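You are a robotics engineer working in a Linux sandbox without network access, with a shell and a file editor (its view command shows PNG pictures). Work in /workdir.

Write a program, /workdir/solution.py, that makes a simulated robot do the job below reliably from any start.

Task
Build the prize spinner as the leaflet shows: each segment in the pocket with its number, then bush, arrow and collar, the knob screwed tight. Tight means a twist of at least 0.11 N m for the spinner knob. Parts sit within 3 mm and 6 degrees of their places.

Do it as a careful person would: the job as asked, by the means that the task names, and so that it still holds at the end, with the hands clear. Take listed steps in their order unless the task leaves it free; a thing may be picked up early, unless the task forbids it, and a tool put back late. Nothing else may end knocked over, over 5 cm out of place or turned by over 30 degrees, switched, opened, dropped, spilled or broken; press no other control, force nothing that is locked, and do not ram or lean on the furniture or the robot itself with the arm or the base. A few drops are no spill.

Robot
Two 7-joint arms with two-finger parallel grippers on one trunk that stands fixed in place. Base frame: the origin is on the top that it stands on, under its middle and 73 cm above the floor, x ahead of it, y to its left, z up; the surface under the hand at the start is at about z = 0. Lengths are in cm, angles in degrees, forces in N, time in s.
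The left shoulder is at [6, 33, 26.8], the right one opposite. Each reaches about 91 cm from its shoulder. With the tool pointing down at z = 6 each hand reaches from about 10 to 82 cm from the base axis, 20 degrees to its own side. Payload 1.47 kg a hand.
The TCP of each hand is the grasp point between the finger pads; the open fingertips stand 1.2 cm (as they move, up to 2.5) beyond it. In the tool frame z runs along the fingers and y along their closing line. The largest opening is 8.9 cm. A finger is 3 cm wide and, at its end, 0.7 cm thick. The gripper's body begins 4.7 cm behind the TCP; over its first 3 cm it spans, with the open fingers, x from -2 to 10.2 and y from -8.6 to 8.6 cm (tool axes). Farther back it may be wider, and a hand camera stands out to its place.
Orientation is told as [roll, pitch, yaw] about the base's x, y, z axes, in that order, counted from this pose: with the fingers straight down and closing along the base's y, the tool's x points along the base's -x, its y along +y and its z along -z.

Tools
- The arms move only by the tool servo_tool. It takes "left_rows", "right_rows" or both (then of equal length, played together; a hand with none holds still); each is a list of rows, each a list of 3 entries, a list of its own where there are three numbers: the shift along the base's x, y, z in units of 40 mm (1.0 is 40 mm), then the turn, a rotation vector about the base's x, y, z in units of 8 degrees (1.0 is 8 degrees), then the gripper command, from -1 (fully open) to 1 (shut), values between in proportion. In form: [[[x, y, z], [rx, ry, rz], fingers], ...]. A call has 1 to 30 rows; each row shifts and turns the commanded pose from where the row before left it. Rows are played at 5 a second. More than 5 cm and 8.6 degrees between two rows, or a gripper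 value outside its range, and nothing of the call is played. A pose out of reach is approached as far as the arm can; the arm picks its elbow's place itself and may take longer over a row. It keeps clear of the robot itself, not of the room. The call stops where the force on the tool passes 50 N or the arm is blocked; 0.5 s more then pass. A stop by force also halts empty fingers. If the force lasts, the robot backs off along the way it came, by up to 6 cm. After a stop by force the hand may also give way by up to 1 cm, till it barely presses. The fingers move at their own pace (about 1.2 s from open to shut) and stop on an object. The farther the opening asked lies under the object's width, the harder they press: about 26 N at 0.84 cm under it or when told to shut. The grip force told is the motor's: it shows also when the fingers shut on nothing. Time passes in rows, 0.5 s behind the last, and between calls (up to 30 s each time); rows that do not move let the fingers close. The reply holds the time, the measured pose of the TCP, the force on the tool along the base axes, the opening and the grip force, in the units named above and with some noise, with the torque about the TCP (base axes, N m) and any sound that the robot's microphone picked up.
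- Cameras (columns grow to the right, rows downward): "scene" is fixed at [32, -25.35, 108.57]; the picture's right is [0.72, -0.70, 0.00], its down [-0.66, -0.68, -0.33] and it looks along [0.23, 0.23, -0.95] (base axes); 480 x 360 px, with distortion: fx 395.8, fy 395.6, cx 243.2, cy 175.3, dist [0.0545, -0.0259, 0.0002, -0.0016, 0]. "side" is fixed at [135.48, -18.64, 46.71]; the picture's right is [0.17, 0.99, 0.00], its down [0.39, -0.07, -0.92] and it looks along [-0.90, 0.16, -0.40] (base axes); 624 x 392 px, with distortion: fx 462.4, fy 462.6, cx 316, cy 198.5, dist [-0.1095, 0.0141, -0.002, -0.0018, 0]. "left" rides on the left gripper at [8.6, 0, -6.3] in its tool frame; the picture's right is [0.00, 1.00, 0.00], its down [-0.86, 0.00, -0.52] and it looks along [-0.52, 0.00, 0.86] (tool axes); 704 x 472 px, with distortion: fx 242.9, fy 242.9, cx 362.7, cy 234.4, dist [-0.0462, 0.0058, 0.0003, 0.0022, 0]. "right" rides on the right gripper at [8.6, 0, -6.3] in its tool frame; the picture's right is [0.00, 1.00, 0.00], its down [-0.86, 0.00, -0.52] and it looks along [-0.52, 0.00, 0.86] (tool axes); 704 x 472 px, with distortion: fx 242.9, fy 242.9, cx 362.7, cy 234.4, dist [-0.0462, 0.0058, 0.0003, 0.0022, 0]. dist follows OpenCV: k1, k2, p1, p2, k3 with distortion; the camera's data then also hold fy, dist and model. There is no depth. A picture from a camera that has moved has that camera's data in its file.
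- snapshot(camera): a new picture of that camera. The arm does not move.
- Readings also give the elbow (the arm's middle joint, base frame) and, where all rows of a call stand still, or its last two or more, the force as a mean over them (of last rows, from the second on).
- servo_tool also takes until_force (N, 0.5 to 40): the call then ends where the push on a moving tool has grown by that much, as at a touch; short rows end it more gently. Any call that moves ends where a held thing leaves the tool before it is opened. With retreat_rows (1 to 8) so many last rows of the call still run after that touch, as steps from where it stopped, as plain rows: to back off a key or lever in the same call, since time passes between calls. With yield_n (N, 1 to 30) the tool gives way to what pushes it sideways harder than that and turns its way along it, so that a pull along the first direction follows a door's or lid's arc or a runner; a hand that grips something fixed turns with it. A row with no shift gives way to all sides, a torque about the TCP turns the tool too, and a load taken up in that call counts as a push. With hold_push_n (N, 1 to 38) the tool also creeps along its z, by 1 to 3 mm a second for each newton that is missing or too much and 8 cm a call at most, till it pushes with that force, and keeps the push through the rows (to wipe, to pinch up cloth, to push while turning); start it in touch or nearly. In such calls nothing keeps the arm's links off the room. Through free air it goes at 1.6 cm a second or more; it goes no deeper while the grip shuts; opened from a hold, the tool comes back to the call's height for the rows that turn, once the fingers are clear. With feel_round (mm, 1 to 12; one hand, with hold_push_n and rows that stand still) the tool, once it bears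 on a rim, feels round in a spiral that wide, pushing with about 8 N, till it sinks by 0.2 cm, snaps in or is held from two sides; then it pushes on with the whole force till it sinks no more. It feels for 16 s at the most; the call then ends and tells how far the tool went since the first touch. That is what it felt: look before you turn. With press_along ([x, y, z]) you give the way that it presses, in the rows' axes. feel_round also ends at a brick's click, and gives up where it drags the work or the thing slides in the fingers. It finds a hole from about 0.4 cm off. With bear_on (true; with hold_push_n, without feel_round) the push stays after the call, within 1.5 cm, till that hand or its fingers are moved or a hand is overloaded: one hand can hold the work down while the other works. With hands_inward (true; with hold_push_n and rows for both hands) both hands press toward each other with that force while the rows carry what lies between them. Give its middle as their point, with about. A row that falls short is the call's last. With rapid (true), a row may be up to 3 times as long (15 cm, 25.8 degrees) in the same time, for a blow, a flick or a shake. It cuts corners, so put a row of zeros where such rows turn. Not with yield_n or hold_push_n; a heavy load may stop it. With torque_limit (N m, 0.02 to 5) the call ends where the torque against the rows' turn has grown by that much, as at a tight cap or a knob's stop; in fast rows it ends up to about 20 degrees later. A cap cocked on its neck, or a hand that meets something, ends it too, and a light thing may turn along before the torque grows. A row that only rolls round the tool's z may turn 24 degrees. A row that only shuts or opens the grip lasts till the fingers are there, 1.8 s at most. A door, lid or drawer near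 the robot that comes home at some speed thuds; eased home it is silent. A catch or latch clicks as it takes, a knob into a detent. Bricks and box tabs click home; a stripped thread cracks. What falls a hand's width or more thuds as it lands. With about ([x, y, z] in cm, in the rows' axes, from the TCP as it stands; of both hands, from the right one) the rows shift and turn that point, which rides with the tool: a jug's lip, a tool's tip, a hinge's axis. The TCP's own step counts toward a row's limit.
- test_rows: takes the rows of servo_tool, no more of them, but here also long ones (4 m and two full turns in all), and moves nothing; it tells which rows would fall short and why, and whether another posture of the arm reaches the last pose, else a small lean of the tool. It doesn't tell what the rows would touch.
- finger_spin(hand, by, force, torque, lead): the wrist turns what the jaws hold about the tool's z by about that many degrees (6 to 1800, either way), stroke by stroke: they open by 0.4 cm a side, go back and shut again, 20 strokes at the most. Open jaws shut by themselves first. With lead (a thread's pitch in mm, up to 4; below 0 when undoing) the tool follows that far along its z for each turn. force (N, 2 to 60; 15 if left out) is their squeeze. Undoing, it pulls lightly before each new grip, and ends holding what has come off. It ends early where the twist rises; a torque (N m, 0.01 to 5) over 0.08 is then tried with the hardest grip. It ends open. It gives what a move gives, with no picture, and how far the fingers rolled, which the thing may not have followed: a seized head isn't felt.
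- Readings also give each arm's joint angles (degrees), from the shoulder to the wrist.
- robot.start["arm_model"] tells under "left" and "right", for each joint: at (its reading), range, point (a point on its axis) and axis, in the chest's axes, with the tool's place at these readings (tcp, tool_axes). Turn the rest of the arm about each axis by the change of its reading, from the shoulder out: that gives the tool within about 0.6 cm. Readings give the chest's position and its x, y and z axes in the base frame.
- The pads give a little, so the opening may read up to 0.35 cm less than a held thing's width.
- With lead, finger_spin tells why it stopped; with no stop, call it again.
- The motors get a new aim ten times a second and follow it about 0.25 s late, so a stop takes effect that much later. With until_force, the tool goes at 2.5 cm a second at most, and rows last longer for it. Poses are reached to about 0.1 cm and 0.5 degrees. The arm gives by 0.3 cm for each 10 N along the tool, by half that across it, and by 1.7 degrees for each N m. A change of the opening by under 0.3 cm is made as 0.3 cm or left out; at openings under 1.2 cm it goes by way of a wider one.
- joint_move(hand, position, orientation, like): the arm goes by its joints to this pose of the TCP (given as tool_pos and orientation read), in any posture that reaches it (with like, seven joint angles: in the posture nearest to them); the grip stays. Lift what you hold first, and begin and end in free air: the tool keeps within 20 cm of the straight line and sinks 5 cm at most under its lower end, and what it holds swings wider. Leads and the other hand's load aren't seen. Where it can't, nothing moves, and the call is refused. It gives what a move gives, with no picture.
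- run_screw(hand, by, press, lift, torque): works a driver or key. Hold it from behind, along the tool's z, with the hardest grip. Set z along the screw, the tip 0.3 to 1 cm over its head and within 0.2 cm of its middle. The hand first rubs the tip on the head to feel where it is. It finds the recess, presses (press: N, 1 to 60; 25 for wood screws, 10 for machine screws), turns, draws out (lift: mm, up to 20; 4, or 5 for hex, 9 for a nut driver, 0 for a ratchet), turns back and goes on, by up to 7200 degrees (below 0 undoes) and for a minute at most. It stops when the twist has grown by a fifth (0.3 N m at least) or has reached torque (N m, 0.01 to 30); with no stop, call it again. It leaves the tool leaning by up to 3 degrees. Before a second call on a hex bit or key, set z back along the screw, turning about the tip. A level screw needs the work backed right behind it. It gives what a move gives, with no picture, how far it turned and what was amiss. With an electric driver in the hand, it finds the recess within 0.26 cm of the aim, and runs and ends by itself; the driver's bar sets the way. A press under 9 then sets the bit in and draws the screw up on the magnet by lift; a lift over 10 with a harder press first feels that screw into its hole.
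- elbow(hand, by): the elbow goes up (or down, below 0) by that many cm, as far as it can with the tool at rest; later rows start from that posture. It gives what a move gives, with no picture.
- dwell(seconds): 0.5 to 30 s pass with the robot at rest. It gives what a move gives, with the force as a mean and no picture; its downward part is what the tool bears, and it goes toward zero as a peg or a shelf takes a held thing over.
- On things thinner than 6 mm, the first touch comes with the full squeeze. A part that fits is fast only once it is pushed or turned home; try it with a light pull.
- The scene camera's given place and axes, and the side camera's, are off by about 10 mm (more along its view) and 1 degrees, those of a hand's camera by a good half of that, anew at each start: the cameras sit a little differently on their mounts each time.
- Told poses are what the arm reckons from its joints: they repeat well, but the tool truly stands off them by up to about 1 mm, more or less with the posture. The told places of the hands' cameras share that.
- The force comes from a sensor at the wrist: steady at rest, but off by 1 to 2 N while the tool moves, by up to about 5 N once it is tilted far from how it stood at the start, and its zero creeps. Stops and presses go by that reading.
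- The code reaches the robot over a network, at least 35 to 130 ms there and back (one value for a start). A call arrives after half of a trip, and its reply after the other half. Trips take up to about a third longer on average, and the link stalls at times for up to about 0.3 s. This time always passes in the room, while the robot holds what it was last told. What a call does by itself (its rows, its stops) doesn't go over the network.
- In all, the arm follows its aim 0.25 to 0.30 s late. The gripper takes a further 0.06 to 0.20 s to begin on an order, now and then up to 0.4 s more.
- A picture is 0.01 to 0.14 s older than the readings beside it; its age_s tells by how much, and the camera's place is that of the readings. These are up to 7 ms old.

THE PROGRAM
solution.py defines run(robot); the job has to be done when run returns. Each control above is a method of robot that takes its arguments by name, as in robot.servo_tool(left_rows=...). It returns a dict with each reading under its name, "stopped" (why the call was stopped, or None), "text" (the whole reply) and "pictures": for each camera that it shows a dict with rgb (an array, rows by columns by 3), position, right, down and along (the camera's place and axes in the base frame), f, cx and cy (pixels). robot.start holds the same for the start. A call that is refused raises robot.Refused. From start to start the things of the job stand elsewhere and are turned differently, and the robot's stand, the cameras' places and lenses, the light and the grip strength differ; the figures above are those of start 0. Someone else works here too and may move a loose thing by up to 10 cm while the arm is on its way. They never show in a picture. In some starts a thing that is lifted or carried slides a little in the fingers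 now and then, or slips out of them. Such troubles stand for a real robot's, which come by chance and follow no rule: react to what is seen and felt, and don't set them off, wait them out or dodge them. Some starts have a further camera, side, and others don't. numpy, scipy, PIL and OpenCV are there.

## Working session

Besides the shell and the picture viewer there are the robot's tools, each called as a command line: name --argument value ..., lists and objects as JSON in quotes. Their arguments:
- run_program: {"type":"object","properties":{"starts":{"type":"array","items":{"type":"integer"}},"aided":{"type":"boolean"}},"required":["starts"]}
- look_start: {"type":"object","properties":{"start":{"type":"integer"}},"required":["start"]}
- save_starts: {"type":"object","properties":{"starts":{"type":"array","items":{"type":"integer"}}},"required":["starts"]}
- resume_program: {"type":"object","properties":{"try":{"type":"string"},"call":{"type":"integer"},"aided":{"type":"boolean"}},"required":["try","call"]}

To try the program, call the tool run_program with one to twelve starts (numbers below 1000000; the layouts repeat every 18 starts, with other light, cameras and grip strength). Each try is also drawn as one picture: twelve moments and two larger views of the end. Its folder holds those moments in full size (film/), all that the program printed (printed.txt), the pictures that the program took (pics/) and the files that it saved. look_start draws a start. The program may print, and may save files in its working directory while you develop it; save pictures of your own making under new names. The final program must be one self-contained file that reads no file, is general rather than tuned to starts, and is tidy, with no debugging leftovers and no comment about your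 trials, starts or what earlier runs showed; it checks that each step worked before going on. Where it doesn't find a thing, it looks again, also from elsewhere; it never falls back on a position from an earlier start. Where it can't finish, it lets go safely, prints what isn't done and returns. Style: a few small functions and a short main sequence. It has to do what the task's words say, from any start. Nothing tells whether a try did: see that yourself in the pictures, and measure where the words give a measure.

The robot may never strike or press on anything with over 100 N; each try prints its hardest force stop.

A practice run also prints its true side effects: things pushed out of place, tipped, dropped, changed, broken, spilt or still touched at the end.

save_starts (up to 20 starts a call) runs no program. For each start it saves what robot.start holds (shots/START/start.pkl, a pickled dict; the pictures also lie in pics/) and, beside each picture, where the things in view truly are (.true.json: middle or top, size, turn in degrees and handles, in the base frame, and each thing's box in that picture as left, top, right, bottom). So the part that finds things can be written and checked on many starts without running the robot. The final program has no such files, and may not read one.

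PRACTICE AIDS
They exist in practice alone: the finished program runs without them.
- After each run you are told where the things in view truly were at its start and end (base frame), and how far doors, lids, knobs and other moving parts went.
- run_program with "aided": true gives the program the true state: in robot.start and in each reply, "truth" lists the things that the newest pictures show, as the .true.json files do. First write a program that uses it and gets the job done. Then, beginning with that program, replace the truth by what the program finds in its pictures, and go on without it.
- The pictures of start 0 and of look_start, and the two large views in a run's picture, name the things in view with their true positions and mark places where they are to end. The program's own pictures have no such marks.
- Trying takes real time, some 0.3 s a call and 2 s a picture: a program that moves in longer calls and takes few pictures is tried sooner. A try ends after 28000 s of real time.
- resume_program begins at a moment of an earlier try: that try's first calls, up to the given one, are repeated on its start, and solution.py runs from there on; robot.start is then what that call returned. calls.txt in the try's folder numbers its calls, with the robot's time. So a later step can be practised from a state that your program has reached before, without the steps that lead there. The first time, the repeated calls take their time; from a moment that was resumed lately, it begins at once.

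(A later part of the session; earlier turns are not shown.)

```bash
cd /workdir && ls && wc -l solution.py && cmp solution.py bak/final1.py && echo same
```

```text
bak
dev
pics
runs
shots
solution.py
src
start0
v
1329 solution.py
same
```

```bash
cd /workdir && sed -n 1,420p solution.py
```

```text
"""Builds the prize spinner: eight segments, then bush, arrow, collar and knob.

Lengths are in cm, angles in degrees, poses are 4 x 4 matrices in the base frame.
"""
from contextlib import suppress
from dataclasses import dataclass
from itertools import product

import cv2
import numpy as np
from scipy.ndimage import gaussian_filter1d
from scipy.spatial.transform import Rotation


class Trouble(Exception):
    """A step did not work; the message says which."""


class Unreachable(Trouble):
    """No hand can get to a place."""


# ---------------------------------------------------------------- poses

def shift(x=0.0, y=0.0, z=0.0):
    pose = np.eye(4)
    pose[:3, 3] = x, y, z
    return pose


def turn(x=0.0, y=0.0, z=0.0):
    pose = np.eye(4)
    pose[:3, :3] = Rotation.from_rotvec([x, y, z], degrees=True).as_matrix()
    return pose


def nudge(six):
    return shift(*six[:3]) @ turn(*six[3:])


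def inverse(pose):
    return np.linalg.inv(pose)


def carry(pose, points):
    """Points (n, 3) moved by one pose or by each of a stack of poses."""
    return points @ np.swapaxes(pose[..., :3, :3], -1, -2) + pose[..., None, :3, 3]


def turn_between(a, b):
    """Rotation vector, in the outer frame, that takes pose a to pose b."""
    return Rotation.from_matrix(b[..., :3, :3] @ np.swapaxes(a[..., :3, :3], -1, -2)).as_rotvec(degrees=True)


def between(a, b, count):
    """Poses along the straight way from a to b."""
    start, move, spin = a[:3, 3], (b - a)[:3, 3], turn_between(a, b)
    return np.array([shift(*start + share * move) @ turn(*share * spin) @ shift(*-start) @ a
                     for share in np.linspace(0, 1, count)])


def apart(a, b):
    return np.linalg.norm(a[:3, 3] - b[:3, 3])


def distance(poses, pose):
    """How far poses are from one, five degrees counting as a centimetre."""
    return (np.linalg.norm(poses[..., :3, 3] - pose[..., :3, 3], axis=-1)
            + np.linalg.norm(turn_between(poses, pose), axis=-1) / 5)


def lean(pose):
    """Angle between the pose's z and straight up."""
    return np.degrees(np.arccos(np.clip(pose[..., 2, 2], -1, 1)))


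def heading(pose):
    return np.degrees(np.arctan2(pose[1, 0], pose[0, 0]))


def wrapped(angle):
    return (angle + 180) % 360 - 180


def lattice(xs, ys, zs):
    return np.stack(np.meshgrid(xs, ys, zs), -1).reshape(-1, 3).astype(float)


def arc(radius, degrees):
    return radius * np.c_[np.cos(np.radians(degrees)), np.sin(np.radians(degrees))]


def prism(outline, *heights):
    return np.vstack([np.c_[outline, np.full(len(outline), z)] for z in heights])


def cylinder(radius, *heights, sides=32):
    return prism(arc(radius, np.arange(sides) * 360 / sides), *heights)

# ---------------------------------------------------------------- the kit

BOARD_TOP, POCKET_FLOOR, RIM_TOP, SPINDLE_TOP = 0.9, 2.3, 2.8, 8.5
PEG_CIRCLE = 6.55
ANYWHERE = np.array([3, 3, 3, 40, 40, 40])
LEVEL = np.array([3, 3, 0.002, 0.01, 0.01, 40])


def white(rgb):
    return rgb.min(-1)


def bright(rgb):
    return rgb.max(-1)


def black(rgb):
    return 255 - rgb.max(-1)


def vivid(rgb):
    return 400 * (1 - rgb.min(-1) / (rgb.max(-1) + 5))


def grey(rgb):
    return -vivid(rgb)


def tint(hue, spread, palest):
    """How much each pixel of a white-balanced picture looks like a paint."""
    def likeness(rgb):
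        hues, saturations, _ = cv2.split(cv2.cvtColor(cv2.blur(rgb, (2, 2)), cv2.COLOR_RGB2HSV))
        return 255 * np.exp(-0.5 * (wrapped(hues - hue) / spread) ** 2) * np.clip((saturations - palest) / 0.15, 0, 1)
    return likeness


def circle(radius, height, count=36):
    """Points and tangents of a circle that encloses the colour sought when seen from above."""
    angles = np.arange(count) * 360 / count
    return prism(arc(radius, angles), height), prism(arc(1, angles - 90), 0)


class Board:
    """The kit's board, framed at the middle of its top; leaflet and party favours stand behind its far long edge."""
    solids = [lattice([-34, 34], [-16, 16], [0]), lattice([-31.5, -3], [23.2, 34], [12.6])] + [
        lattice([-4, 40], [17.2 + back, 39], [min(26.6, 2 * back)]) for back in np.arange(0, 14, 0.5)]

    def edges(self, view, pose):
        corners = prism(np.array([[34, 16], [34, -16], [-34, -16], [-34, 16], [34, 16]]), 0)
        points = np.vstack([np.linspace(a, b, 60) for a, b in zip(corners, corners[1:])])
        return [(points, np.repeat(np.diff(corners, axis=0) / 50, 60, 0), grey)]

    def on_label(self, points):
        """Whether points lie over the white label in the board's corner, whose round letters look like the collar."""
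        return (np.abs(points[..., :2] - [27.5, -14.4]) < [7, 2]).all(-1)


class Base:
    """The spinner's base. Its frame stands on the board under the spindle, with pocket 3 along x."""
    solids = [cylinder(12.2, RIM_TOP - BOARD_TOP), lattice([-2, 2], [-13.2, -12], [2.4]),
              cylinder(0.4, SPINDLE_TOP - BOARD_TOP)]

    def __init__(self):
        angles = np.arange(1.5, 360, 3)
        outer, inner = angles[np.abs(angles - 270) > 15], angles[np.abs(angles % 45 - 22.5) > 4]
        points, tangents = [arc(12.22, outer), arc(10.98, inner)], [-arc(1, outer + 90), arc(1, inner + 90)]
        for rib in np.arange(22.5, 360, 45):
            for side in (1, -1):
                points.append(np.linspace(3.2, 10.2, 12)[:, None] * arc(1, rib) + arc(0.14 * side, rib + 90))
                tangents.append(np.tile(arc(side, rib), (12, 1)))
        self.lines = prism(np.vstack(points), RIM_TOP - BOARD_TOP), prism(np.vstack(tangents), 0)

    def edges(self, view, pose):
        return [(*self.lines, white)]


@dataclass(eq=False)
class Part:
    """A loose part. Its frame stands on its underside, on the axis of the round piece by which it is held."""
    name: str
    colour: object
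    pieces: list
    radius: float
    held: tuple
    rests: list
    covers: tuple = ()
    bore: float = 0.0
    outline: object = None
    wall: float = 0.0
    play: float = 1.3

    @property
    def solids(self):
        return self.pieces + list(self.covers)

    @property
    def reach(self):
        return np.linalg.norm(np.vstack(self.pieces)[:, :2], axis=1).max()

    @property
    def opening(self):
        return 2 * self.radius + self.play

    @property
    def fingertips(self):
        """The ends of the fingers as they close on the part, in the tool frame."""
        tip, gap = fingertip(2 * self.radius), self.opening / 2
        return np.vstack([lattice(np.linspace(-1.5, 1.5, 7), np.outer([1, -1], [self.radius, gap + 0.7]), [tip]),
                          lattice([-1.5, 1.5], [gap, -gap], tip - np.arange(0.4, 2, 0.4))])

    @property
    def middle(self):
        return np.array([0, 0, self.pieces[0][:, 2].max() / 2])

    def centre(self, pose):
        return carry(pose, self.middle[None])[0]

    def edges(self, view, pose):
        found = [(*silhouette(view, pose, self.pieces, self.covers), self.outline, self.wall)]
        eye = carry(inverse(pose), view.camera[None, :3, 3])[0]
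        if self.bore and abs(eye[2]) > 0.35 * np.linalg.norm(eye):
            side = np.sign(eye[2])
            points, tangents = circle(self.radius, self.held[1] * (side > 0))
            near = points[:, :2] @ eye[:2] > self.radius ** 2
            found.append((points[near], side * tangents[near], None))
            points, tangents = circle(self.bore, self.held[1] * (side > 0), 24)
            found.append((points, -side * tangents, bright))
        return found


def spun(step, tilts=(0,)):
    return [turn(z=yaw) @ turn(y=tilt) for tilt in tilts for yaw in range(0, 360, step)]


def segment(name, colour):
    outline = np.vstack([arc(10.84, np.linspace(-21.3, 21.3, 9)), [[2.66, 0.86], [2.66, -0.86]]]) - [PEG_CIRCLE, 0]
    return Part(name + " segment", colour, [prism(outline, 0, 0.6)], 0.7, (0.6, 2.2), spun(15),
                covers=(cylinder(0.72, 0.6, 2.2),), outline=colour, wall=0.6)


RED, BRASS = tint(3, 9, 0.3), tint(41, 10, 0.48)
BOARD, BASE = Board(), Base()
SEGMENTS = [segment("red", RED), segment("yellow", tint(47, 6, 0.43)), segment("blue", tint(217, 15, 0.2)),
            segment("orange", tint(21, 6, 0.43)), segment("green", tint(114, 20, 0.18)),
            segment("pink", tint(344, 9, 0.2)), segment("teal", tint(176, 14, 0.2)),
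            segment("purple", tint(278, 18, 0.18))]
BUSH = Part("bush", BRASS, [cylinder(1.1, 0, 2.2)], 1.1, (0, 2.2), [np.eye(4)] + spun(45, (35, 90)),
            bore=0.45, outline=vivid)
ARROW = Part("arrow", black, [cylinder(1.2, 0, 1.4), lattice([-4.75, 7.3], [-0.5, 0.5], [0, 0.3]),
                              prism(np.array([[7.2, 1.4], [7.2, -1.4], [10.2, 0]]), 0, 0.3),
                              np.vstack([lattice([-7.8, -5.8], [-1.5, 1.5], [0, 0.3]),
                                         lattice([-4.65], [-0.5, 0.5], [0, 0.3])])], 1.2, (0, 1.4), spun(8),
             bore=0.42, play=0.8)
COLLAR = Part("collar", white, [cylinder(1.0, 0, 1.0)], 1.0, (0, 1.0), [np.eye(4)] + spun(45, (45, 90)), bore=0.43)
KNOB = Part("knob", RED, [np.vstack([cylinder(1.6, 0.05, 1.28, sides=10), cylinder(1.1, 1.65, sides=10),
                                     [[0, 0, 1.8]]])], 1.52, (0, 1.3), spun(180) + spun(45, (30,)), outline=RED)
PARTS, ROUND = SEGMENTS + [BUSH, ARROW, COLLAR, KNOB], (BUSH, COLLAR, KNOB)

SEATS = {BUSH: 2.9, ARROW: 5.1, COLLAR: 6.5, KNOB: 7.5}


def seat(base, part):
    """The pose in which a part is to end."""
    if part in SEGMENTS:
        return base @ turn(z=90 - 45 * SEGMENTS.index(part)) @ shift(PEG_CIRCLE, 0, POCKET_FLOOR - BOARD_TOP)
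    return base @ shift(z=SEATS[part] - BOARD_TOP)



# ---------------------------------------------------------------- seeing

class View:
    """A picture of a hand's camera, with what the fingers hide masked out."""

    def __init__(self, picture, lens, gains, width):
        self.rgb = picture["rgb"].astype(np.float32) * np.float32(gains)
        self.matrix = np.array([[picture["f"], 0, picture["cx"]], [0, picture.get("fy", picture["f"]), picture["cy"]],
                                [0, 0, 1]])
        self.dist = np.array(picture.get("dist", np.zeros(5)), float)
        self.told = shift(*picture["position"])
        self.told[:3, :3] = Rotation.from_matrix(
            np.array([picture["right"], picture["down"], picture["along"]]).T).as_matrix()
        self.tool = self.told @ inverse(CAMERA)
        self.width = width
        self.likenesses = {}
        self.mount(lens)

    def mount(self, lens):
        """Applies the correction of the camera's place on the hand."""
        self.camera = self.told @ lens
        self.hidden = np.ones(self.rgb.shape[:2], np.uint8)
        self.hidden[3:-3, 3:-3] = 0
        self.hide(self.tool, finger_pieces(self.width) + [lattice([-2.7, 2.7], [-5, 5], [-4.4, -5])])

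    def hide(self, pose, pieces):
        """Masks out what lies behind some convex pieces."""
        mask = np.zeros_like(self.hidden)
        for piece in pieces:
            dense = (piece[:, None] + piece[None]).reshape(-1, 3) / 2
            cv2.fillConvexPoly(mask, cv2.convexHull(self.project(carry(pose, dense)).astype(np.int32)), 1)
        self.hidden |= cv2.dilate(mask, np.ones((7, 7), np.uint8))

    def flat(self, points, camera=None):
        camera = self.camera if camera is None else camera
        local = (points - camera[:3, 3]) @ camera[:3, :3]
        return local[..., :2] / np.maximum(local[..., 2:], 0.3)

    def project(self, points, camera=None):
        x, y = np.moveaxis(self.flat(points, camera), -1, 0)
        k1, k2, p1, p2, k3 = self.dist
        r2 = np.minimum(x * x + y * y, 5)
        scale = 1 + r2 * (k1 + r2 * (k2 + r2 * k3))
        bent = np.stack([x * scale + 2 * p1 * x * y + p2 * (r2 + 2 * x * x),
                         y * scale + 2 * p2 * x * y + p1 * (r2 + 2 * y * y)], -1)
        return bent * self.matrix.diagonal()[:2] + self.matrix[:2, 2]

    def sees(self, points):
        return sample(self.hidden, self.project(points), 1) == 0

    def likeness(self, colour):
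        if colour not in self.likenesses:
            self.likenesses[colour] = colour(self.rgb)
        return self.likenesses[colour]


def sample(image, pixels, outside=0):
    grid = np.float32(pixels).reshape(len(pixels), -1, 2)
    values = cv2.remap(image, grid, None, cv2.INTER_LINEAR, borderValue=(outside,) * 4)
    return values.reshape(pixels.shape[:-1] + image.shape[2:])


def silhouette(view, pose, pieces, covers=()):
    """Points and tangents, in the part's frame, along the outline that convex pieces show in a view."""
    camera = inverse(pose) @ view.camera
    hulls = []
    for piece in list(pieces) + list(covers):
        flat = view.flat(piece, camera) * view.matrix[0, 0]
        order = cv2.convexHull(np.float32(flat), returnPoints=False).ravel()
        hulls.append((piece[order], flat[order], np.roll(flat[order], -1, 0) - flat[order]))
    points, tangents = [], []
    for index, (corners, _, sides) in enumerate(hulls[:len(pieces)]):
        run = np.r_[0, np.cumsum(np.linalg.norm(sides, axis=1))]
        side, part = np.divmod(np.interp(np.arange(1, run[-1], max(2.5, run[-1] / 120)), run, np.arange(len(run))), 1)
        tangent = (np.roll(corners, -1, 0) - corners)[side.astype(int)]
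        point = corners[side.astype(int)] + part[:, None] * tangent
        flat = view.flat(point, camera) * view.matrix[0, 0]
        free = np.ones(len(point), bool)
        for _, starts, others in hulls[:index] + hulls[index + 1:]:
            outward = others[:, ::-1] * [1, -1] / (np.linalg.norm(others, axis=1)[:, None] + 1e-9)
            free &= (flat @ outward.T - (starts * outward).sum(1)).max(1) > 1.5
        points.append(point[free])
        tangents.append(tangent[free])
    return np.vstack(points), np.vstack(tangents)


def edge_strength(view, lines, along, colour):
    """How sharply the picture changes, and the colour ends, at each step of some search lines."""
    def across(image):
        return sum(sample(image, lines + side * along[:, None]) for side in (-1, 0, 1)) / 3

    rgb = across(view.rgb)
    change = np.linalg.norm(gaussian_filter1d(rgb, 1.3, axis=1, order=1), axis=2)
    fall = -gaussian_filter1d(across(view.likeness(colour)), 1.8, axis=1, order=1) if colour else change / 2
    strength = np.sqrt(change * np.maximum(fall, 0)) / (rgb.mean((1, 2))[:, None] + 40) * 200
    return np.where(sample(view.hidden, lines, 1) > 0, 0, strength)


def find_edges(view, pose, reach, points, tangents, colour, top=None):
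    """For each model point in sight: the point, the edge pixel found across it, its normal and its strength.

    Where the points lie at the foot of a wall, the wall's top may be what shows instead.
    """
    world = carry(pose, points)
    keep = view.sees(world) if len(points) else []
    if not np.any(keep):
        return np.zeros((0, 3)), np.zeros((0, 2)), np.zeros((0, 2)), np.zeros(0)
    points, pixels = points[keep], view.project(world[keep])
    along = view.project(carry(pose, points + 0.01 * tangents[keep])) - pixels
    along /= np.linalg.norm(along, axis=1)[:, None] + 1e-12
    normals = along[:, ::-1] * [1, -1]
    steps = np.arange(-reach - 2, reach + 2.1, 0.5)
    lines = steps[:, None] * normals[:, None]
    strength = edge_strength(view, pixels[:, None] + lines, along, colour)
    if top:
        above = view.project(carry(pose, prism(points[:, :2], top)))
        upper = edge_strength(view, above[:, None] + lines, along, colour)
        strength = 0.8 * np.maximum(strength, upper) + 0.5 * np.minimum(strength, upper)
    best = (strength * np.exp(-0.5 * (steps / reach) ** 2))[:, 4:-4].argmax(1) + 4
    before, peak, after = (strength[np.arange(len(best)), best + k] for k in (-1, 0, 1))
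    offsets = steps[best] + np.clip(0.25 * (before - after) / np.minimum(before - 2 * peak + after, -1e-6), -0.5, 0.5)
    return points, pixels + offsets[:, None] * normals, normals, peak


def fit(thing, views, pose, reaches, freedom=ANYWHERE, lens=None):
    """Pulls a thing's edges onto those in the views; freedom says how far each coordinate may plausibly move.

    Gives the pose and the share of its visible edges that were found. With lens, the views' mount is refined too.
    """
    spread = np.r_[freedom, [] if lens is None else [1, 1, 1, 1, 1, 1]]
    state, support = np.zeros(len(spread)), 0.0

    def placed(state):
        return shift(*pose[:3, 3]) @ nudge(state[:6]) @ shift(*-pose[:3, 3]) @ pose

    def misses(state):
        at, extra = placed(state), None if lens is None else lens @ nudge(state[6:])
        return np.concatenate([((view.project(carry(at, points), None if lens is None else view.told @ extra)
                                 - pixels) * normals).sum(1) for view, points, pixels, normals, _ in found])

    for reach in reaches:
        at = placed(state)
        found = [(view, *find_edges(view, at, reach, *edge)) for view in views for edge in thing.edges(view, at)]
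        trust = np.clip(np.concatenate([entry[4] for entry in found]) / 2 - 0.5, 0, 1)
        if trust.sum() < 8:
            return at, 0.0
        miss = misses(state)
        slope = np.array([(misses(state + 1e-3 * unit) - miss) / 1e-3 for unit in np.eye(len(state))]).T
        step = np.zeros(len(state))
        for _ in range(4):
            weighted = slope.T * trust / (1 + ((miss + slope @ step) / (reach / 4)) ** 2)
            step = -np.linalg.solve(weighted @ slope + np.diag(spread ** -2.0), weighted @ miss + state / spread ** 2)
```

run_program --starts '[200,201,202,203,204,205]'

```text
start 200: the program ran to its end; ended at 855 s after 527 calls; force stops 0; side effects: none; picture: runs/030_start200/film.png
truly, at the start (base frame, cm): red spinner segment middle [66.5, 13.5, 2.0], turned 6.0 degrees; yellow spinner segment middle [29.5, 2.0, 2.0], turned -8.0 degrees; blue spinner segment middle [79.2, 13.2, 2.0], turned 175.0 degrees; orange spinner segment middle [14.9, -3.3, 2.0], turned 77.0 degrees; green spinner segment middle [66.5, 2.0, 2.0], turned -5.0 degrees; pink spinner segment middle [29.5, 13.5, 2.0], turned 8.0 degrees; teal spinner segment middle [17.1, 19.9, 2.0], turned -161.0 degrees; purple spinner segment middle [80.3, 1.4, 2.0], turned 0.0 degrees; spinner bush middle [23.7, -12.6, 2.0], turned -171.0 degrees; spinner arrow middle [74.6, -14.8, 1.4], turned -91.0 degrees; spinner collar middle [26.7, -5.2, 1.4], turned 95.0 degrees; spinner knob middle [16.1, -12.4, 1.8], turned -92.0 degrees; favour jar lid middle [40.0, 31.5, 8.1], turned 180.0 degrees; favour jar middle [40.0, 31.5, 4.3], turned -180.0 degrees; kraft party bag middle [24.0, 31.5, 5.9]; leaflet middle [66.0, 31.1, 13.3], turned 0.0 degrees
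truly, at the end (base frame, cm): red spinner segment middle [48.0, 11.0, 3.4], turned 0.0 degrees; yellow spinner segment middle [52.8, 9.1, 3.4], turned -46.0 degrees; blue spinner segment middle [54.8, 4.2, 3.4], turned -90.0 degrees; orange spinner segment middle [52.8, -0.6, 3.4], turned -135.0 degrees; green spinner segment middle [48.0, -2.5, 3.4], turned 179.0 degrees; pink spinner segment middle [43.2, -0.5, 3.4], turned 135.0 degrees; teal spinner segment middle [41.2, 4.2, 3.4], turned 90.0 degrees; purple spinner segment middle [43.2, 9.0, 3.4], turned 44.0 degrees; spinner bush middle [48.0, 4.3, 4.0], turned -149.0 degrees; spinner arrow middle [49.2, 4.3, 5.8], turned 0.0 degrees; spinner collar middle [48.0, 4.3, 7.0], turned 96.0 degrees; spinner knob middle [48.0, 4.3, 8.5], turned 4.0 degrees; favour jar lid middle [40.0, 31.5, 8.1], turned 180.0 degrees; kraft party bag middle [24.0, 31.5, 5.9]; favour jar middle [40.0, 31.5, 4.3], turned -180.0 degrees
truly, parts that move: car drawer slides from 0 (shut) to 375 (open) mm: 0 at the start, 0 to 0 on the way, 0 at the end; second chair seat turns from 0 (shut) to 360 (open) degrees: 0 at the start, 0 to 0 on the way, 0 at the end

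start 201: the program ran to its end; ended at 888 s after 543 calls; force stops 0; side effects: none; picture: runs/030_start201/film.png
truly, at the start (base frame, cm): red spinner segment middle [66.5, 13.6, 2.0], turned 6.0 degrees; yellow spinner segment middle [29.5, 2.0, 2.0], turned -8.0 degrees; blue spinner segment middle [80.8, 12.9, 2.0], turned 71.0 degrees; orange spinner segment middle [13.3, -0.8, 1.8], turned -23.0 degrees; green spinner segment middle [66.5, 2.1, 2.0], turned -5.0 degrees; pink spinner segment middle [29.5, 13.5, 2.0], turned 8.0 degrees; teal spinner segment middle [15.5, 15.9, 2.0], turned 16.0 degrees; purple spinner segment middle [77.0, 2.1, 2.0], turned 3.0 degrees; spinner bush middle [32.0, -7.7, 2.0], turned 0.0 degrees; spinner arrow middle [70.7, -7.2, 1.6], turned 0.0 degrees; spinner collar middle [14.4, -11.5, 1.4], turned 124.0 degrees; spinner knob middle [27.5, -10.2, 1.8], turned 21.0 degrees; favour jar lid middle [40.0, 31.5, 8.1], turned -180.0 degrees; prize spinner base middle [48.0, 3.8, 4.7], turned 0.0 degrees; spinner kit board middle [48.0, 3.3, 0.5], turned 0.0 degrees; favour jar middle [40.0, 31.5, 4.3], turned -180.0 degrees
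truly, at the end (base frame, cm): red spinner segment middle [48.0, 11.0, 3.4], turned 0.0 degrees; yellow spinner segment middle [52.8, 9.1, 3.4], turned -46.0 degrees; blue spinner segment middle [54.8, 4.3, 3.4], turned -90.0 degrees; orange spinner segment middle [52.8, -0.4, 3.4], turned -135.0 degrees; green spinner segment middle [48.0, -2.4, 3.4], turned 180.0 degrees; pink spinner segment middle [43.3, -0.5, 3.4], turned 135.0 degrees; teal spinner segment middle [41.3, 4.3, 3.4], turned 90.0 degrees; purple spinner segment middle [43.2, 9.0, 3.4], turned 45.0 degrees; spinner bush middle [48.0, 4.4, 4.0], turned 4.0 degrees; spinner arrow middle [49.2, 4.3, 5.8], turned 0.0 degrees; spinner collar middle [48.1, 4.3, 7.0], turned 76.0 degrees; spinner knob middle [48.0, 4.3, 8.5], turned 97.0 degrees; favour jar lid middle [40.0, 31.5, 8.1], turned -180.0 degrees; kraft party bag middle [24.0, 31.5, 5.9]; favour jar middle [40.0, 31.5, 4.3], turned -180.0 degrees
truly, parts that move: second chair seat turns from 0 (shut) to 360 (open) degrees: 0 at the start, 0 to 0 on the way, 0 at the end

start 202: the program ran to its end; ended at 814 s after 512 calls; force stops 0; side effects: none; picture: runs/030_start202/film.png
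truly, at the start (base frame, cm): red spinner segment middle [66.5, 13.5, 2.0], turned 6.0 degrees; yellow spinner segment middle [29.5, 2.0, 2.0], turned -8.0 degrees; blue spinner segment middle [77.1, 15.3, 2.0], turned 83.0 degrees; orange spinner segment middle [14.4, 3.1, 2.0], turned -149.0 degrees; green spinner segment middle [66.5, 2.0, 2.0], turned -5.0 degrees; pink spinner segment middle [29.5, 13.5, 2.0], turned 8.0 degrees; teal spinner segment middle [17.1, 16.2, 2.0], turned -57.0 degrees; purple spinner segment middle [78.4, 2.2, 2.0], turned 117.0 degrees; spinner bush middle [22.0, -10.8, 2.0], turned 117.0 degrees; spinner arrow middle [79.0, -12.0, 1.6], turned -26.0 degrees; spinner collar middle [17.2, -12.5, 1.4], turned 164.0 degrees; spinner knob middle [13.2, -6.7, 1.5], turned -142.0 degrees; favour jar lid middle [40.0, 31.5, 8.1], turned 180.0 degrees; favour jar middle [40.0, 31.5, 4.3], turned -180.0 degrees; kraft party bag middle [24.0, 31.5, 5.9]; prize spinner base middle [48.0, 3.8, 4.7], turned 0.0 degrees
truly, at the end (base frame, cm): red spinner segment middle [47.9, 10.9, 3.4], turned 0.0 degrees; yellow spinner segment middle [52.7, 9.0, 3.4], turned -45.0 degrees; blue spinner segment middle [54.7, 4.2, 3.4], turned -90.0 degrees; orange spinner segment middle [52.7, -0.6, 3.4], turned -135.0 degrees; green spinner segment middle [48.0, -2.6, 3.4], turned -180.0 degrees; pink spinner segment middle [43.2, -0.6, 3.4], turned 134.0 degrees; teal spinner segment middle [41.2, 4.2, 3.4], turned 90.0 degrees; purple spinner segment middle [43.2, 9.0, 3.4], turned 46.0 degrees; spinner bush middle [48.0, 4.2, 4.0], turned 122.0 degrees; spinner arrow middle [49.1, 4.2, 5.8], turned 0.0 degrees; spinner collar middle [47.9,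 4.2, 7.0], turned -168.0 degrees; spinner knob middle [48.0, 4.2, 8.5], turned -11.0 degrees; favour jar lid middle [40.0, 31.5, 8.1], turned 180.0 degrees; kraft party bag middle [24.0, 31.5, 5.9]; favour jar middle [40.0, 31.5, 4.3], turned -180.0 degrees
truly, parts that move: car drawer slides from 0 (shut) to 375 (open) mm: 0 at the start, 0 to 0 on the way, 0 at the end; second chair seat turns from 0 (shut) to 360 (open) degrees: 0 at the start, 0 to 0 on the way, 0 at the end

start 203: the program ran to its end; ended at 992 s after 753 calls; force stops 0; side effects: none; picture: runs/030_start203/film.png
truly, at the start (base frame, cm): red spinner segment middle [66.5, 13.6, 2.0], turned 6.0 degrees; yellow spinner segment middle [29.5, 2.0, 2.0], turned -8.0 degrees; blue spinner segment middle [81.3, 13.7, 2.0], turned -96.0 degrees; orange spinner segment middle [12.6, -3.2, 1.7], turned -154.0 degrees; green spinner segment middle [66.5, 2.1, 2.0], turned -5.0 degrees; pink spinner segment middle [29.5, 13.5, 2.0], turned 8.0 degrees; teal spinner segment middle [15.9, 12.4, 2.0], turned 5.0 degrees; purple spinner segment middle [82.4, 2.9, 1.9], turned 10.0 degrees; spinner bush middle [32.0, -7.7, 2.0], turned 0.0 degrees; spinner arrow middle [71.3, -13.5, 1.6], turned -99.0 degrees; spinner collar middle [21.6, -8.2, 1.4], turned 142.0 degrees; spinner knob middle [24.7, -13.7, 1.5], turned 30.0 degrees; favour jar lid middle [40.0, 31.5, 8.1], turned -180.0 degrees; favour jar middle [40.0, 31.5, 4.3], turned -180.0 degrees; kraft party bag middle [24.0, 31.5, 5.9]; prize spinner base middle [48.0, 3.8, 4.7], turned 0.0 degrees
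truly, at the end (base frame, cm): red spinner segment middle [48.0, 11.1, 3.4], turned 0.0 degrees; yellow spinner segment middle [52.8, 9.1, 3.4], turned -45.0 degrees; blue spinner segment middle [54.8, 4.4, 3.4], turned -90.0 degrees; orange spinner segment middle [52.7, -0.5, 3.4], turned -135.0 degrees; green spinner segment middle [48.0, -2.4, 3.4], turned 180.0 degrees; pink spinner segment middle [43.3, -0.5, 3.4], turned 135.0 degrees; teal spinner segment middle [41.3, 4.3, 3.4], turned 90.0 degrees; purple spinner segment middle [43.2, 9.2, 3.4], turned 45.0 degrees; spinner bush middle [48.0, 4.4, 4.0], turned -1.0 degrees; spinner arrow middle [49.2, 4.4, 5.8], turned 0.0 degrees; spinner collar middle [47.9, 4.4, 7.0], turned 141.0 degrees; spinner knob middle [31.2, 0.3, 1.8], turned -23.0 degrees; favour jar lid middle [40.0, 31.5, 8.1], turned -180.0 degrees; kraft party bag middle [24.0, 31.5, 5.9]; favour jar middle [40.0, 31.5, 4.3], turned -180.0 degrees
truly, parts that move: second chair seat turns from 0 (shut) to 360 (open) degrees: 0 at the start, 0 to 0 on the way, 0 at the end
the knob slipped out of the fingers; trying again
the knob does not go into its place; trying again
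the knob does not go into its place; trying again
Giving up, as the knob is not in its place. Not done: knob.

start 204: the program ran to its end; ended at 845 s after 520 calls; force stops 0; side effects: none; picture: runs/030_start204/film.png
truly, at the start (base frame, cm): red spinner segment middle [66.5, 13.5, 2.0], turned 6.0 degrees; yellow spinner segment middle [29.5, 2.0, 2.0], turned -8.0 degrees; blue spinner segment middle [77.0, 13.5, 2.0], turned 4.0 degrees; orange spinner segment middle [15.1, 5.2, 2.0], turned 89.0 degrees; green spinner segment middle [66.5, 2.0, 2.0], turned -5.0 degrees; pink spinner segment middle [29.5, 13.5, 2.0], turned 8.0 degrees; teal spinner segment middle [16.4, 16.8, 2.0], turned -75.0 degrees; purple spinner segment middle [77.0, 2.0, 2.0], turned 3.0 degrees; spinner bush middle [27.1, -5.1, 2.0], turned 101.0 degrees; spinner arrow middle [70.7, -7.2, 1.6], turned 0.0 degrees; spinner collar middle [28.9, -12.2, 1.4], turned 99.0 degrees; spinner knob middle [15.4, -12.6, 1.8], turned -138.0 degrees; favour jar lid middle [40.0, 31.5, 8.1], turned 180.0 degrees; favour jar middle [40.0, 31.5, 4.3], turned -180.0 degrees; kraft party bag middle [24.0, 31.5, 5.9]; prize spinner base middle [48.0, 3.8, 4.7], turned 0.0 degrees
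truly, at the end (base frame, cm): red spinner segment middle [48.0, 11.0, 3.4], turned -1.0 degrees; yellow spinner segment middle [52.8, 9.0, 3.4], turned -46.0 degrees; blue spinner segment middle [54.7, 4.2, 3.4], turned -90.0 degrees; orange spinner segment middle [52.8, -0.5, 3.4], turned -135.0 degrees; green spinner segment middle [48.0, -2.5, 3.4], turned -180.0 degrees; pink spinner segment middle [43.2, -0.5, 3.4], turned 134.0 degrees; teal spinner segment middle [41.2, 4.4, 3.4], turned 90.0 degrees; purple spinner segment middle [43.3, 9.0, 3.4], turned 45.0 degrees; spinner bush middle [48.0, 4.3, 4.0], turned 103.0 degrees; spinner arrow middle [49.2, 4.3, 5.8], turned 0.0 degrees; spinner collar middle [48.0, 4.3, 7.0], turned 97.0 degrees; spinner knob middle [48.0, 4.3, 8.5], turned -107.0 degrees; favour jar lid middle [40.0, 31.5, 8.1], turned 180.0 degrees; kraft party bag middle [24.0, 31.5, 5.9]; favour jar middle [40.0, 31.5, 4.3], turned -180.0 degrees

start 205: the program ran to its end; ended at 870 s after 520 calls; force stops 0; side effects: none; picture: runs/030_start205/film.png
truly, at the start (base frame, cm): red spinner segment middle [66.5, 13.6, 2.0], turned 6.0 degrees; yellow spinner segment middle [29.5, 2.0, 2.0], turned -8.0 degrees; blue spinner segment middle [77.0, 13.6, 2.0], turned 4.0 degrees; orange spinner segment middle [19.0, 2.0, 2.0], turned 7.0 degrees; green spinner segment middle [66.5, 2.1, 2.0], turned -5.0 degrees; pink spinner segment middle [29.5, 13.5, 2.0], turned 8.0 degrees; teal spinner segment middle [15.5, 15.4, 2.0], turned 56.0 degrees; purple spinner segment middle [81.2, 2.5, 2.0], turned 155.0 degrees; spinner bush middle [24.8, -15.2, 1.0], turned -172.0 degrees; spinner arrow middle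 [70.7, -7.2, 1.6], turned 0.0 degrees; spinner collar middle [25.8, -7.7, 1.4], turned 0.0 degrees; spinner knob middle [16.5, -9.1, 1.8], turned -152.0 degrees; favour jar lid middle [40.0, 31.5, 8.1], turned -180.0 degrees; favour jar middle [40.0, 31.5, 4.3], turned -180.0 degrees; prize spinner base middle [48.0, 3.8, 4.7], turned 0.0 degrees; spinner kit board middle [48.0, 3.3, 0.5], turned 0.0 degrees
truly, at the end (base frame, cm): red spinner segment middle [48.0, 11.0, 3.4], turned -1.0 degrees; yellow spinner segment middle [52.8, 9.0, 3.4], turned -46.0 degrees; blue spinner segment middle [54.8, 4.2, 3.4], turned -90.0 degrees; orange spinner segment middle [52.7, -0.5, 3.4], turned -135.0 degrees; green spinner segment middle [47.9, -2.5, 3.4], turned 180.0 degrees; pink spinner segment middle [43.2, -0.5, 3.4], turned 135.0 degrees; teal spinner segment middle [41.2, 4.3, 3.4], turned 90.0 degrees; purple spinner segment middle [43.2, 9.0, 3.4], turned 45.0 degrees; spinner bush middle [48.0, 4.3, 4.0], turned 144.0 degrees; spinner arrow middle [49.2, 4.2, 5.8], turned -1.0 degrees; spinner collar middle [48.0, 4.3, 7.0], turned -13.0 degrees; spinner knob middle [48.0, 4.3, 8.5], turned -52.0 degrees; favour jar lid middle [40.0, 31.5, 8.1], turned -180.0 degrees; kraft party bag middle [24.0, 31.5, 5.9]; favour jar middle [40.0, 31.5, 4.3], turned -180.0 degrees
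```

```bash
cd /workdir && ls runs/030_start203 runs/030_start203/film && ls runs/030_start203/pics | wc -l && cat runs/030_start203/printed.txt && sed -n 470,640p runs/030_start203/calls.txt | cut -c1-170
```

```text
runs/030_start203:
calls.txt
film
film.png
pics
printed.txt
solution.py

runs/030_start203/film:
00_0s.png
01_41s.png
02_79s.png
03_116s.png
04_166s.png
05_233s.png
06_324s.png
07_449s.png
08_621s.png
09_727s.png
10_851s.png
11_992s.png
406
the knob slipped out of the fingers; trying again
the knob does not go into its place; trying again
the knob does not go into its place; trying again
Giving up, as the knob is not in its place. Not done: knob.
470 643.3 s servo_tool
471 643.4 s snapshot
472 644.2 s servo_tool
473 646.0 s servo_tool
474 647.4 s servo_tool
475 647.5 s snapshot
476 648.7 s servo_tool
477 650.9 s servo_tool
478 653.5 s servo_tool
479 654.6 s servo_tool
480 655.8 s servo_tool
481 657.2 s servo_tool
482 658.9 s servo_tool
483 660.3 s joint_move
484 661.5 s servo_tool
485 661.6 s snapshot
486 663.5 s servo_tool
487 663.5 s snapshot
488 665.4 s servo_tool
489 665.5 s snapshot
490 667.9 s servo_tool
491 671.1 s joint_move
492 672.3 s servo_tool
493 672.3 s snapshot
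494 673.2 s servo_tool
495 675.0 s servo_tool
496 676.2 s servo_tool
497 676.2 s snapshot
498 677.4 s servo_tool
499 678.6 s servo_tool
500 681.0 s servo_tool
501 682.1 s servo_tool
502 683.3 s servo_tool
503 684.7 s servo_tool
504 686.3 s servo_tool
505 688.1 s servo_tool
506 688.2 s snapshot
507 690.1 s servo_tool
508 690.1 s snapshot
509 692.0 s servo_tool
510 692.1 s snapshot
511 694.6 s servo_tool
512 696.5 s servo_tool
513 696.5 s snapshot
514 697.4 s servo_tool
515 699.2 s servo_tool
516 700.4 s servo_tool
517 700.4 s snapshot
518 701.6 s servo_tool
519 702.8 s servo_tool
520 705.1 s servo_tool
521 706.3 s servo_tool
522 707.5 s servo_tool
523 709.1 s servo_tool
524 710.6 s servo_tool
525 712.5 s servo_tool
526 712.6 s snapshot
527 714.5 s servo_tool
528 714.5 s snapshot
529 716.4 s servo_tool
530 716.5 s snapshot
531 719.1 s servo_tool
532 721.0 s servo_tool
533 721.0 s snapshot
534 721.9 s servo_tool
535 723.7 s servo_tool
536 725.5 s servo_tool
537 725.5 s snapshot
538 726.7 s servo_tool
539 727.9 s servo_tool
540 730.3 s servo_tool
541 731.5 s servo_tool
542 732.7 s servo_tool
543 734.1 s servo_tool
544 735.6 s servo_tool
545 737.5 s servo_tool
546 737.5 s snapshot
547 739.4 s servo_tool
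548 739.5 s snapshot
549 741.4 s servo_tool
550 741.4 s snapshot
551 743.6 s servo_tool
552 745.5 s servo_tool
553 745.6 s snapshot
554 746.4 s servo_tool
555 748.2 s servo_tool
556 749.6 s servo_tool
557 749.7 s snapshot
558 750.8 s servo_tool
559 752.0 s servo_tool
560 754.4 s servo_tool
561 755.6 s servo_tool
562 756.8 s servo_tool
563 758.2 s servo_tool
564 760.0 s servo_tool
565 761.8 s servo_tool
566 761.9 s snapshot
567 763.8 s servo_tool
568 763.9 s snapshot
569 765.7 s servo_tool
570 765.8 s snapshot
571 768.4 s servo_tool
572 770.2 s servo_tool
573 770.3 s snapshot
574 771.1 s servo_tool
575 772.9 s servo_tool
576 774.7 s servo_tool
577 774.7 s snapshot
578 775.9 s servo_tool
579 777.1 s servo_tool
580 779.5 s servo_tool
581 780.7 s servo_tool
582 781.9 s servo_tool
583 783.3 s servo_tool
584 784.8 s servo_tool
585 786.7 s servo_tool
586 786.8 s snapshot
587 788.6 s servo_tool
588 788.7 s snapshot
589 790.6 s servo_tool
590 790.6 s snapshot
591 792.7 s servo_tool
592 794.6 s servo_tool
593 794.6 s snapshot
594 795.5 s servo_tool
595 797.3 s servo_tool
596 798.7 s servo_tool
597 798.7 s snapshot
598 799.9 s servo_tool
599 801.7 s joint_move
600 803.2 s joint_move
601 804.4 s servo_tool
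602 804.5 s snapshot
603 806.7 s servo_tool
604 808.5 s servo_tool
605 809.7 s servo_tool
606 809.7 s snapshot
607 811.0 s servo_tool
608 811.1 s snapshot
609 812.4 s servo_tool
610 812.4 s snapshot
611 813.7 s servo_tool
612 813.8 s snapshot
613 815.0 s servo_tool
614 816.5 s servo_tool
615 817.7 s servo_tool
616 817.8 s snapshot
617 819.1 s servo_tool
618 820.6 s servo_tool
619 821.8 s servo_tool
620 823.2 s servo_tool
621 825.6 s joint_move
622 827.0 s servo_tool
623 829.6 s servo_tool
624 831.1 s servo_tool
625 832.3 s servo_tool
626 833.7 s servo_tool
627 835.3 s servo_tool
628 838.6 s joint_move
629 839.8 s servo_tool
630 839.9 s snapshot
631 843.2 s joint_move
632 844.4 s servo_tool
633 844.4 s snapshot
634 846.3 s servo_tool
635 846.4 s snapshot
636 848.2 s servo_tool
637 848.3 s snapshot
638 851.3 s servo_tool
639 852.7 s joint_move
640 853.9 s servo_tool
```

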